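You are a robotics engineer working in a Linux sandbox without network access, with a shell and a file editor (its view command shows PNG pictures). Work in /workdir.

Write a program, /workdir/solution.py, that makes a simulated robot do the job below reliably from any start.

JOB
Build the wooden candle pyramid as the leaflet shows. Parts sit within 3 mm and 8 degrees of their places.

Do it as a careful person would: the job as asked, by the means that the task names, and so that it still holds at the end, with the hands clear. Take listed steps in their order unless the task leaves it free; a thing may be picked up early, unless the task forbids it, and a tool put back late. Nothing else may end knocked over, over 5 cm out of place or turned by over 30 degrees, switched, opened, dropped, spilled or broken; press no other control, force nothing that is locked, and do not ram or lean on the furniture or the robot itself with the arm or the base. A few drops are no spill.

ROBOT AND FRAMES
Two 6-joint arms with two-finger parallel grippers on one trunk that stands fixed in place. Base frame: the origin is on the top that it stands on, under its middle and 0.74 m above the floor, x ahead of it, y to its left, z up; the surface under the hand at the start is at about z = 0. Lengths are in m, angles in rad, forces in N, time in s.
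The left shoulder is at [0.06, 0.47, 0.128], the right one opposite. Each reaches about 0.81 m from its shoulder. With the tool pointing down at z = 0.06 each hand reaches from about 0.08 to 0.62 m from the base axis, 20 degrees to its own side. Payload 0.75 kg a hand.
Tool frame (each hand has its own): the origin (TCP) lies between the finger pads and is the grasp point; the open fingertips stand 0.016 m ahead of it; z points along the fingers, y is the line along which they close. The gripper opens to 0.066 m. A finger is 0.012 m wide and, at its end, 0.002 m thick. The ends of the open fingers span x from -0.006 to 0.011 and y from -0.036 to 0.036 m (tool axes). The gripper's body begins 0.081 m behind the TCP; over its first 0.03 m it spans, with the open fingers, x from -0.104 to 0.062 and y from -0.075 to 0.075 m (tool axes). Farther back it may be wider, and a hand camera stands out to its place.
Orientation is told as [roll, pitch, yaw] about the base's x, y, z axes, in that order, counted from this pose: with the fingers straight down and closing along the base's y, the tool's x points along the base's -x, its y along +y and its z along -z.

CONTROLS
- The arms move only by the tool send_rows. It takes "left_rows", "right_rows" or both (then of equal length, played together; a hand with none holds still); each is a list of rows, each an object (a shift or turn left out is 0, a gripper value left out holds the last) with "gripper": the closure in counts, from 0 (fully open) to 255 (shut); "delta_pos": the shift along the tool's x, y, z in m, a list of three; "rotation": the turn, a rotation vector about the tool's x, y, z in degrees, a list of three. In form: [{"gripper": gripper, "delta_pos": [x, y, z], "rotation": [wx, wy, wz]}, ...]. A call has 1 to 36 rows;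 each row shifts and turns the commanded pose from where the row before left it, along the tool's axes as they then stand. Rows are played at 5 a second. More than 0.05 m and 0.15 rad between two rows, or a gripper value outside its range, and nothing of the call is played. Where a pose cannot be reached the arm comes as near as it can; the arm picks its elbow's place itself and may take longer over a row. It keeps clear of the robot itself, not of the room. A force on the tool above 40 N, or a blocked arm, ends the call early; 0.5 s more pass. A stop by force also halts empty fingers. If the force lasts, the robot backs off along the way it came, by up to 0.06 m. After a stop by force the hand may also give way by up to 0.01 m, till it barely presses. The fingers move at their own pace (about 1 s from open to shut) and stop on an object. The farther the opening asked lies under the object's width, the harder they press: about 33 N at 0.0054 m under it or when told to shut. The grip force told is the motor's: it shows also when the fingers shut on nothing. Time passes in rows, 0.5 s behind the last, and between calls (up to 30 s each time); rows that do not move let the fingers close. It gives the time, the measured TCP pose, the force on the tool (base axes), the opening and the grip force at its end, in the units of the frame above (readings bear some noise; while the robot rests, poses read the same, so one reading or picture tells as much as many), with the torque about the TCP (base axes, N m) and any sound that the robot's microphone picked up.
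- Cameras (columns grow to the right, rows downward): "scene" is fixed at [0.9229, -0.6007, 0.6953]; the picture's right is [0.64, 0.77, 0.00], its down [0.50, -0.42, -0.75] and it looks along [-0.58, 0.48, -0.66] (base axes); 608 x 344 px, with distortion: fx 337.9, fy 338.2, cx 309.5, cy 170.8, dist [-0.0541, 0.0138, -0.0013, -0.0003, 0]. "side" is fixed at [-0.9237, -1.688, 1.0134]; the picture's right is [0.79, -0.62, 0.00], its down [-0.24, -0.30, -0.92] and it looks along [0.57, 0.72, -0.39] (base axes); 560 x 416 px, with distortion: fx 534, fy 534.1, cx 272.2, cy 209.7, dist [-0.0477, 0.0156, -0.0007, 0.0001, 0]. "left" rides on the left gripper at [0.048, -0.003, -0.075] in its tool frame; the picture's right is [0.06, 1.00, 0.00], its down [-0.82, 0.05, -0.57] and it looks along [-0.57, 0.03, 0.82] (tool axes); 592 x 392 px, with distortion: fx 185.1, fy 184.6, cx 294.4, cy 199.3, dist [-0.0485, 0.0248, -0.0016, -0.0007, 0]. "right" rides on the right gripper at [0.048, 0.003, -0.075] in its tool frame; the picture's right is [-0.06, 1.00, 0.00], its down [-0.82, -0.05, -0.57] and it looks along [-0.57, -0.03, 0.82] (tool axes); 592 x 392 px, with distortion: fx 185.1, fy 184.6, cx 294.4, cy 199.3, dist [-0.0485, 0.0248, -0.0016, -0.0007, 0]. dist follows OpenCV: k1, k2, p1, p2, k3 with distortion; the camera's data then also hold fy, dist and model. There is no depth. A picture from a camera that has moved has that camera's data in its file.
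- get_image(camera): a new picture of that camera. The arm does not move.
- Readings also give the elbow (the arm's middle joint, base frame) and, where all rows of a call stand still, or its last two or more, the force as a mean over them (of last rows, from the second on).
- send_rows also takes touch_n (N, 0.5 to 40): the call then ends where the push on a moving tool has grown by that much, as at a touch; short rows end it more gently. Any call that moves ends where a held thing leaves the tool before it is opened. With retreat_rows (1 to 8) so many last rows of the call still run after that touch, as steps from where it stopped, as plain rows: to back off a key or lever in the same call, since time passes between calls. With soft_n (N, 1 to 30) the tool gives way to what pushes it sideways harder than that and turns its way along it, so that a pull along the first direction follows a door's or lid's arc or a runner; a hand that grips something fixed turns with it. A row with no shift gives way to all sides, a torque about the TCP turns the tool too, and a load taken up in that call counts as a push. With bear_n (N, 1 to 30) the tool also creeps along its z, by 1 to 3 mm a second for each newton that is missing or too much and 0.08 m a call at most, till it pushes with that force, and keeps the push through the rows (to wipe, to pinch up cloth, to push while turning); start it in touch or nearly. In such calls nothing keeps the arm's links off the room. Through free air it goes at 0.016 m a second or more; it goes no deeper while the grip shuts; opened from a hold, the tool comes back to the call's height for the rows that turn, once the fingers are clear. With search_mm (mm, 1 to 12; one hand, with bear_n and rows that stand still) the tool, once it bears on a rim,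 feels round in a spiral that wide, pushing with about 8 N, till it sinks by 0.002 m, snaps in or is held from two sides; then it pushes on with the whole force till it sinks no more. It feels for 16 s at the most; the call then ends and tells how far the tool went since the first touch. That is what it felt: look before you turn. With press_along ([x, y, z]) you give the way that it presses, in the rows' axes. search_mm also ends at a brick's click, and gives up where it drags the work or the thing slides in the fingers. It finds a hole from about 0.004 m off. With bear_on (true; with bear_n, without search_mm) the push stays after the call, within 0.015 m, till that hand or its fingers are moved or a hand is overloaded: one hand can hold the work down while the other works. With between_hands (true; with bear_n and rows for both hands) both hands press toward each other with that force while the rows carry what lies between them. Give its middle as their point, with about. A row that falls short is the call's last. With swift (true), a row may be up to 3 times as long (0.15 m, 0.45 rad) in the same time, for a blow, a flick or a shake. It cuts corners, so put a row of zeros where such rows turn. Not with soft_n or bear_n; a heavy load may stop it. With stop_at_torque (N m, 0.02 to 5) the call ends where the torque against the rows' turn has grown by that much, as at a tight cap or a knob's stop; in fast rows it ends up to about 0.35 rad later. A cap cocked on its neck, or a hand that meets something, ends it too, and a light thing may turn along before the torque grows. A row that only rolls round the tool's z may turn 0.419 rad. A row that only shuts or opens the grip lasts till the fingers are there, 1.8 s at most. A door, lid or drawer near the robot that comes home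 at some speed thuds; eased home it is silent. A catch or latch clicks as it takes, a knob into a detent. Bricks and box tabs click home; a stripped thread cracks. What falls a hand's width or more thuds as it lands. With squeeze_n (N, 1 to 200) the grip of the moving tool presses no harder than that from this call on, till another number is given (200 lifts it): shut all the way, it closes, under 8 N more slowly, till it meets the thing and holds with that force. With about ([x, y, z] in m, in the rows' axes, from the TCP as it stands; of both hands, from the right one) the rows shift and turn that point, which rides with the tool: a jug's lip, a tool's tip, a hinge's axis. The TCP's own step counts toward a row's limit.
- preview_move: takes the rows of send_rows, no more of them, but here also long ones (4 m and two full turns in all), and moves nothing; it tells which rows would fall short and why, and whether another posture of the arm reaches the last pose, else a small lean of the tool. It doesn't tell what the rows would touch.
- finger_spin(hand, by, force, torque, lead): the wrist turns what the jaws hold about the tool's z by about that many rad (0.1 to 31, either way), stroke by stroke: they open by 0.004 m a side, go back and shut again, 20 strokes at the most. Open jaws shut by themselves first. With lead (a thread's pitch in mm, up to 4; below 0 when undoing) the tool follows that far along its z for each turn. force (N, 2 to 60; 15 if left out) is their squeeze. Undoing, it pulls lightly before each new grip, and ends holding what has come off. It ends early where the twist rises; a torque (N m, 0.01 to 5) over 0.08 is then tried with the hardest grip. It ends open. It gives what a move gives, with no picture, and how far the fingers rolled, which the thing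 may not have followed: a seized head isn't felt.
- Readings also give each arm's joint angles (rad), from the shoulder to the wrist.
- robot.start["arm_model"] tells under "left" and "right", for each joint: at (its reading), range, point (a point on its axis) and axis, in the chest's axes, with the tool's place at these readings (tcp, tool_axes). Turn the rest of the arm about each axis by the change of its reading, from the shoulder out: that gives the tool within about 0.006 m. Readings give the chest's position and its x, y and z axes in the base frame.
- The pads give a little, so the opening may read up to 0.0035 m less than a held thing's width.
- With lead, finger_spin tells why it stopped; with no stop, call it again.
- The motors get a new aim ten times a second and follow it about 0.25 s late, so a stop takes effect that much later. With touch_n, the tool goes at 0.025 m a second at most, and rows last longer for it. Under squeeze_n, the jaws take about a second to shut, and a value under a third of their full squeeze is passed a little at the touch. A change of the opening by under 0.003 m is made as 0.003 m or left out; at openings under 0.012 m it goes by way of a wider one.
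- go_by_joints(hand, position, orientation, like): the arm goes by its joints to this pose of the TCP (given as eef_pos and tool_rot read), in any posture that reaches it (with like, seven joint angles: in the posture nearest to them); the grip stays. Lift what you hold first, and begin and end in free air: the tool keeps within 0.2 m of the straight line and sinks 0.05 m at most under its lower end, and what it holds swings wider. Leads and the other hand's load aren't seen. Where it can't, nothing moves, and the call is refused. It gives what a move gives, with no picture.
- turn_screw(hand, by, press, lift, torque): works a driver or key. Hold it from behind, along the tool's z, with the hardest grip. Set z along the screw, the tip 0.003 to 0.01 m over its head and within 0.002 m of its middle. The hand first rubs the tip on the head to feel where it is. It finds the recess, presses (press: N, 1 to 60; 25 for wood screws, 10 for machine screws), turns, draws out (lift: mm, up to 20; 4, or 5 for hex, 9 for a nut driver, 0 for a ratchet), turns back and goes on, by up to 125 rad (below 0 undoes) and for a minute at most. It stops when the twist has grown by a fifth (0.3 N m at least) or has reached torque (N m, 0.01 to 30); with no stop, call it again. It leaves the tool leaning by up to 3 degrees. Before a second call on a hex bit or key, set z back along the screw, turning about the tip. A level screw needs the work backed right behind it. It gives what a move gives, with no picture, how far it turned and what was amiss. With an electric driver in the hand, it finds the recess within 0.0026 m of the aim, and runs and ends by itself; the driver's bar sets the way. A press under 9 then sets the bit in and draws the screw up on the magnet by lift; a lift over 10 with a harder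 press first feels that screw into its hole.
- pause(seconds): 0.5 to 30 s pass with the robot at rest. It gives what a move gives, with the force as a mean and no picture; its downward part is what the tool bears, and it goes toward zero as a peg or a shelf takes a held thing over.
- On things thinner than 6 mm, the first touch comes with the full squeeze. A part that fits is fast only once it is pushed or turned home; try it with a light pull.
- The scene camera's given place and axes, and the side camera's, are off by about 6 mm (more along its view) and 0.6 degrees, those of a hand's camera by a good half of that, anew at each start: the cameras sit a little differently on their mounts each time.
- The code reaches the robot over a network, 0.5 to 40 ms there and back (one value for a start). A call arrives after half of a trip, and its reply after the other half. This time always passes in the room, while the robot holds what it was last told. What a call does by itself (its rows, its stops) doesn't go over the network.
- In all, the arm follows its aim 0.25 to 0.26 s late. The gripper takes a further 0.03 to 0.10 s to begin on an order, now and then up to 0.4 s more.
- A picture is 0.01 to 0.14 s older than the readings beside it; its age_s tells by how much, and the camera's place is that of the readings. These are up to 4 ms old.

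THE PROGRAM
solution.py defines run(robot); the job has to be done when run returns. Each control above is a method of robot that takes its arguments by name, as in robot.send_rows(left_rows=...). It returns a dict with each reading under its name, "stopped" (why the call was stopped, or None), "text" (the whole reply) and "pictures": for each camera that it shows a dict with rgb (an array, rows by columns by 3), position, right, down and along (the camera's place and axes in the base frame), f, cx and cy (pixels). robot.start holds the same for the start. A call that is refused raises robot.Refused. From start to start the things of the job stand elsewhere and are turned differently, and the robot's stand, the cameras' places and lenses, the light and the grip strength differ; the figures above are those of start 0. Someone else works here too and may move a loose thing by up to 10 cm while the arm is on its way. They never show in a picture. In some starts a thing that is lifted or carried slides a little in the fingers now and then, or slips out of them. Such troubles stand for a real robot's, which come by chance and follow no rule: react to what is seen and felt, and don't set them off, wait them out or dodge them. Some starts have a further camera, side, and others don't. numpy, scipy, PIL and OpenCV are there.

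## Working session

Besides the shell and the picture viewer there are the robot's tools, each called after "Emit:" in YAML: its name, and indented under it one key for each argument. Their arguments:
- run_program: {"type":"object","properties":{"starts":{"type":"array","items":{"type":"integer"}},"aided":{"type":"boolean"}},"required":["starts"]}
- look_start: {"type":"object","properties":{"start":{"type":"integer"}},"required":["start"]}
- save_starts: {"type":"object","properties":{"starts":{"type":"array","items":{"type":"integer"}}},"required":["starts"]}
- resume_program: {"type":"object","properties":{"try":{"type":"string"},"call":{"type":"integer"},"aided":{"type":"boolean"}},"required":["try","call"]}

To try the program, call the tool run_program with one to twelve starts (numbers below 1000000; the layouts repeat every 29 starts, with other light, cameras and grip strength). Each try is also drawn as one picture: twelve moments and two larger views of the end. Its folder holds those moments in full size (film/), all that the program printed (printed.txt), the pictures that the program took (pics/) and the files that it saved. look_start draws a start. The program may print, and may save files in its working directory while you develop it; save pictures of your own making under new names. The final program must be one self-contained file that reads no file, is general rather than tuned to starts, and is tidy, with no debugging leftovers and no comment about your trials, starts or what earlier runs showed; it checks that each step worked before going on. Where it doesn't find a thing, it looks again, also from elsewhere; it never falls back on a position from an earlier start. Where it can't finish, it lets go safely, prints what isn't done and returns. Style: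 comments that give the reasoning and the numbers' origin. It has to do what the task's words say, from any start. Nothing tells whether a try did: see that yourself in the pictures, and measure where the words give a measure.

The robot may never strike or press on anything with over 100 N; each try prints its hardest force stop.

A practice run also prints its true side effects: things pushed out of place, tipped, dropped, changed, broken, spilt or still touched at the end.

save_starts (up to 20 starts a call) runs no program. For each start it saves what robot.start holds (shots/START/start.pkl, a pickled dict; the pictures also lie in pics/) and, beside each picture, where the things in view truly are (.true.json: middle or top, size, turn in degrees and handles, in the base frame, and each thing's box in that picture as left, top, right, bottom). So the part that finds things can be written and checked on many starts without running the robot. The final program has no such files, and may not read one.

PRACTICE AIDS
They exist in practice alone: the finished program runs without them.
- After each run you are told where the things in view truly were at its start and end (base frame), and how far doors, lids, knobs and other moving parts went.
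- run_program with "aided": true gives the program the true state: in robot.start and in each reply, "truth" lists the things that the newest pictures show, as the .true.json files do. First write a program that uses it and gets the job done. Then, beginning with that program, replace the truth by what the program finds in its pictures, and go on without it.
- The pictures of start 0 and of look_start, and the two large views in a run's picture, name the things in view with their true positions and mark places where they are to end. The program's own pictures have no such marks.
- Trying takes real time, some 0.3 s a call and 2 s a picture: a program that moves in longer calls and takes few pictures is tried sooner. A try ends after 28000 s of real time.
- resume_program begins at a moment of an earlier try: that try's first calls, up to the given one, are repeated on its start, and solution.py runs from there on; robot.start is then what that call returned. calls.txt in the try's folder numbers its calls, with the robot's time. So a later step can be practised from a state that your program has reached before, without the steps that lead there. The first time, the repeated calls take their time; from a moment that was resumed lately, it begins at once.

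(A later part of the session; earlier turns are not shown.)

View /workdir/runs/055_start203/film.png

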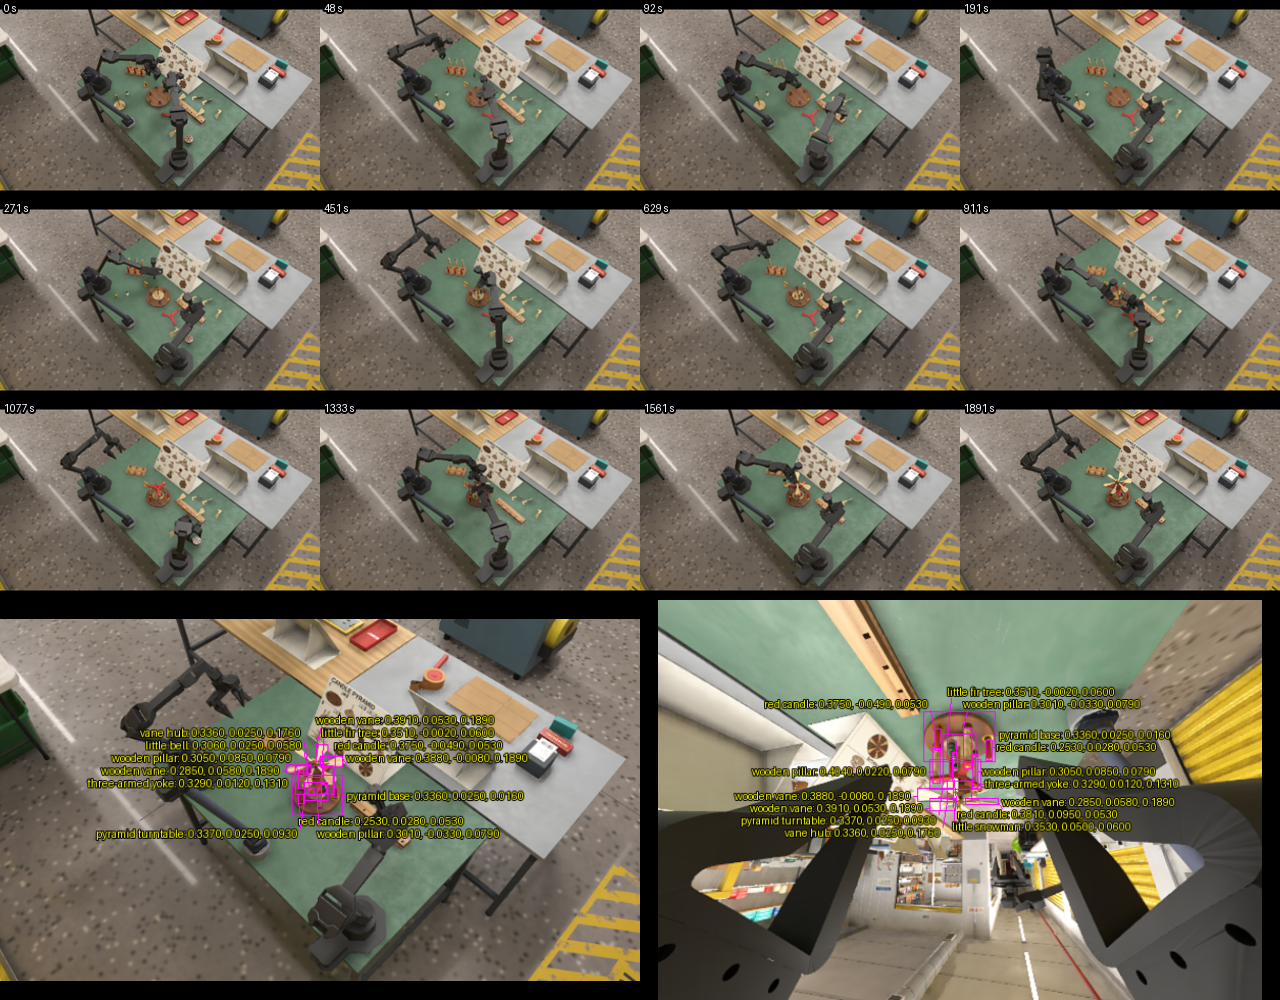

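View /workdir/runs/055_start199/film.png

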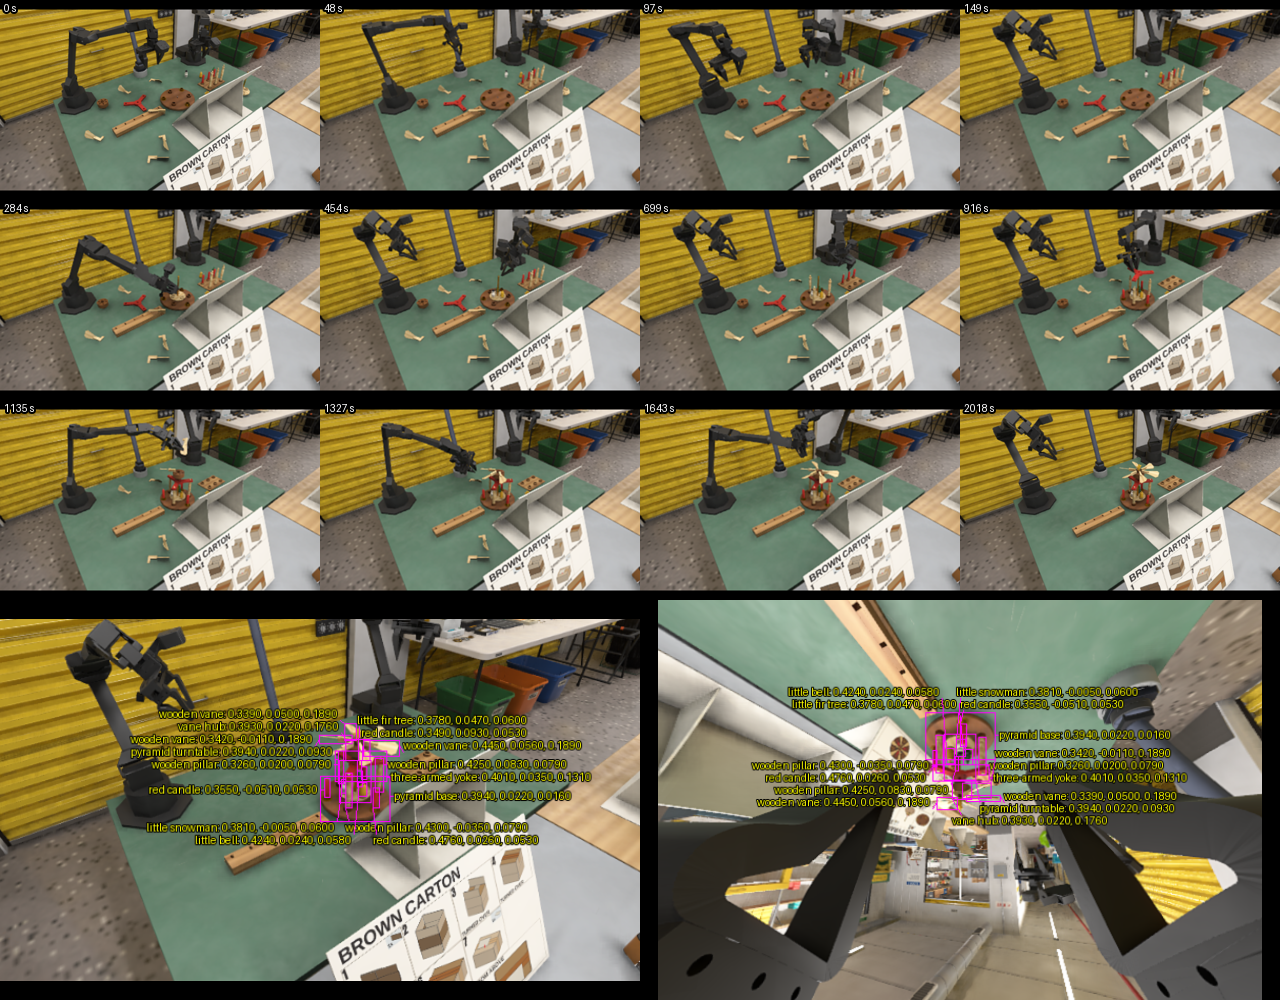

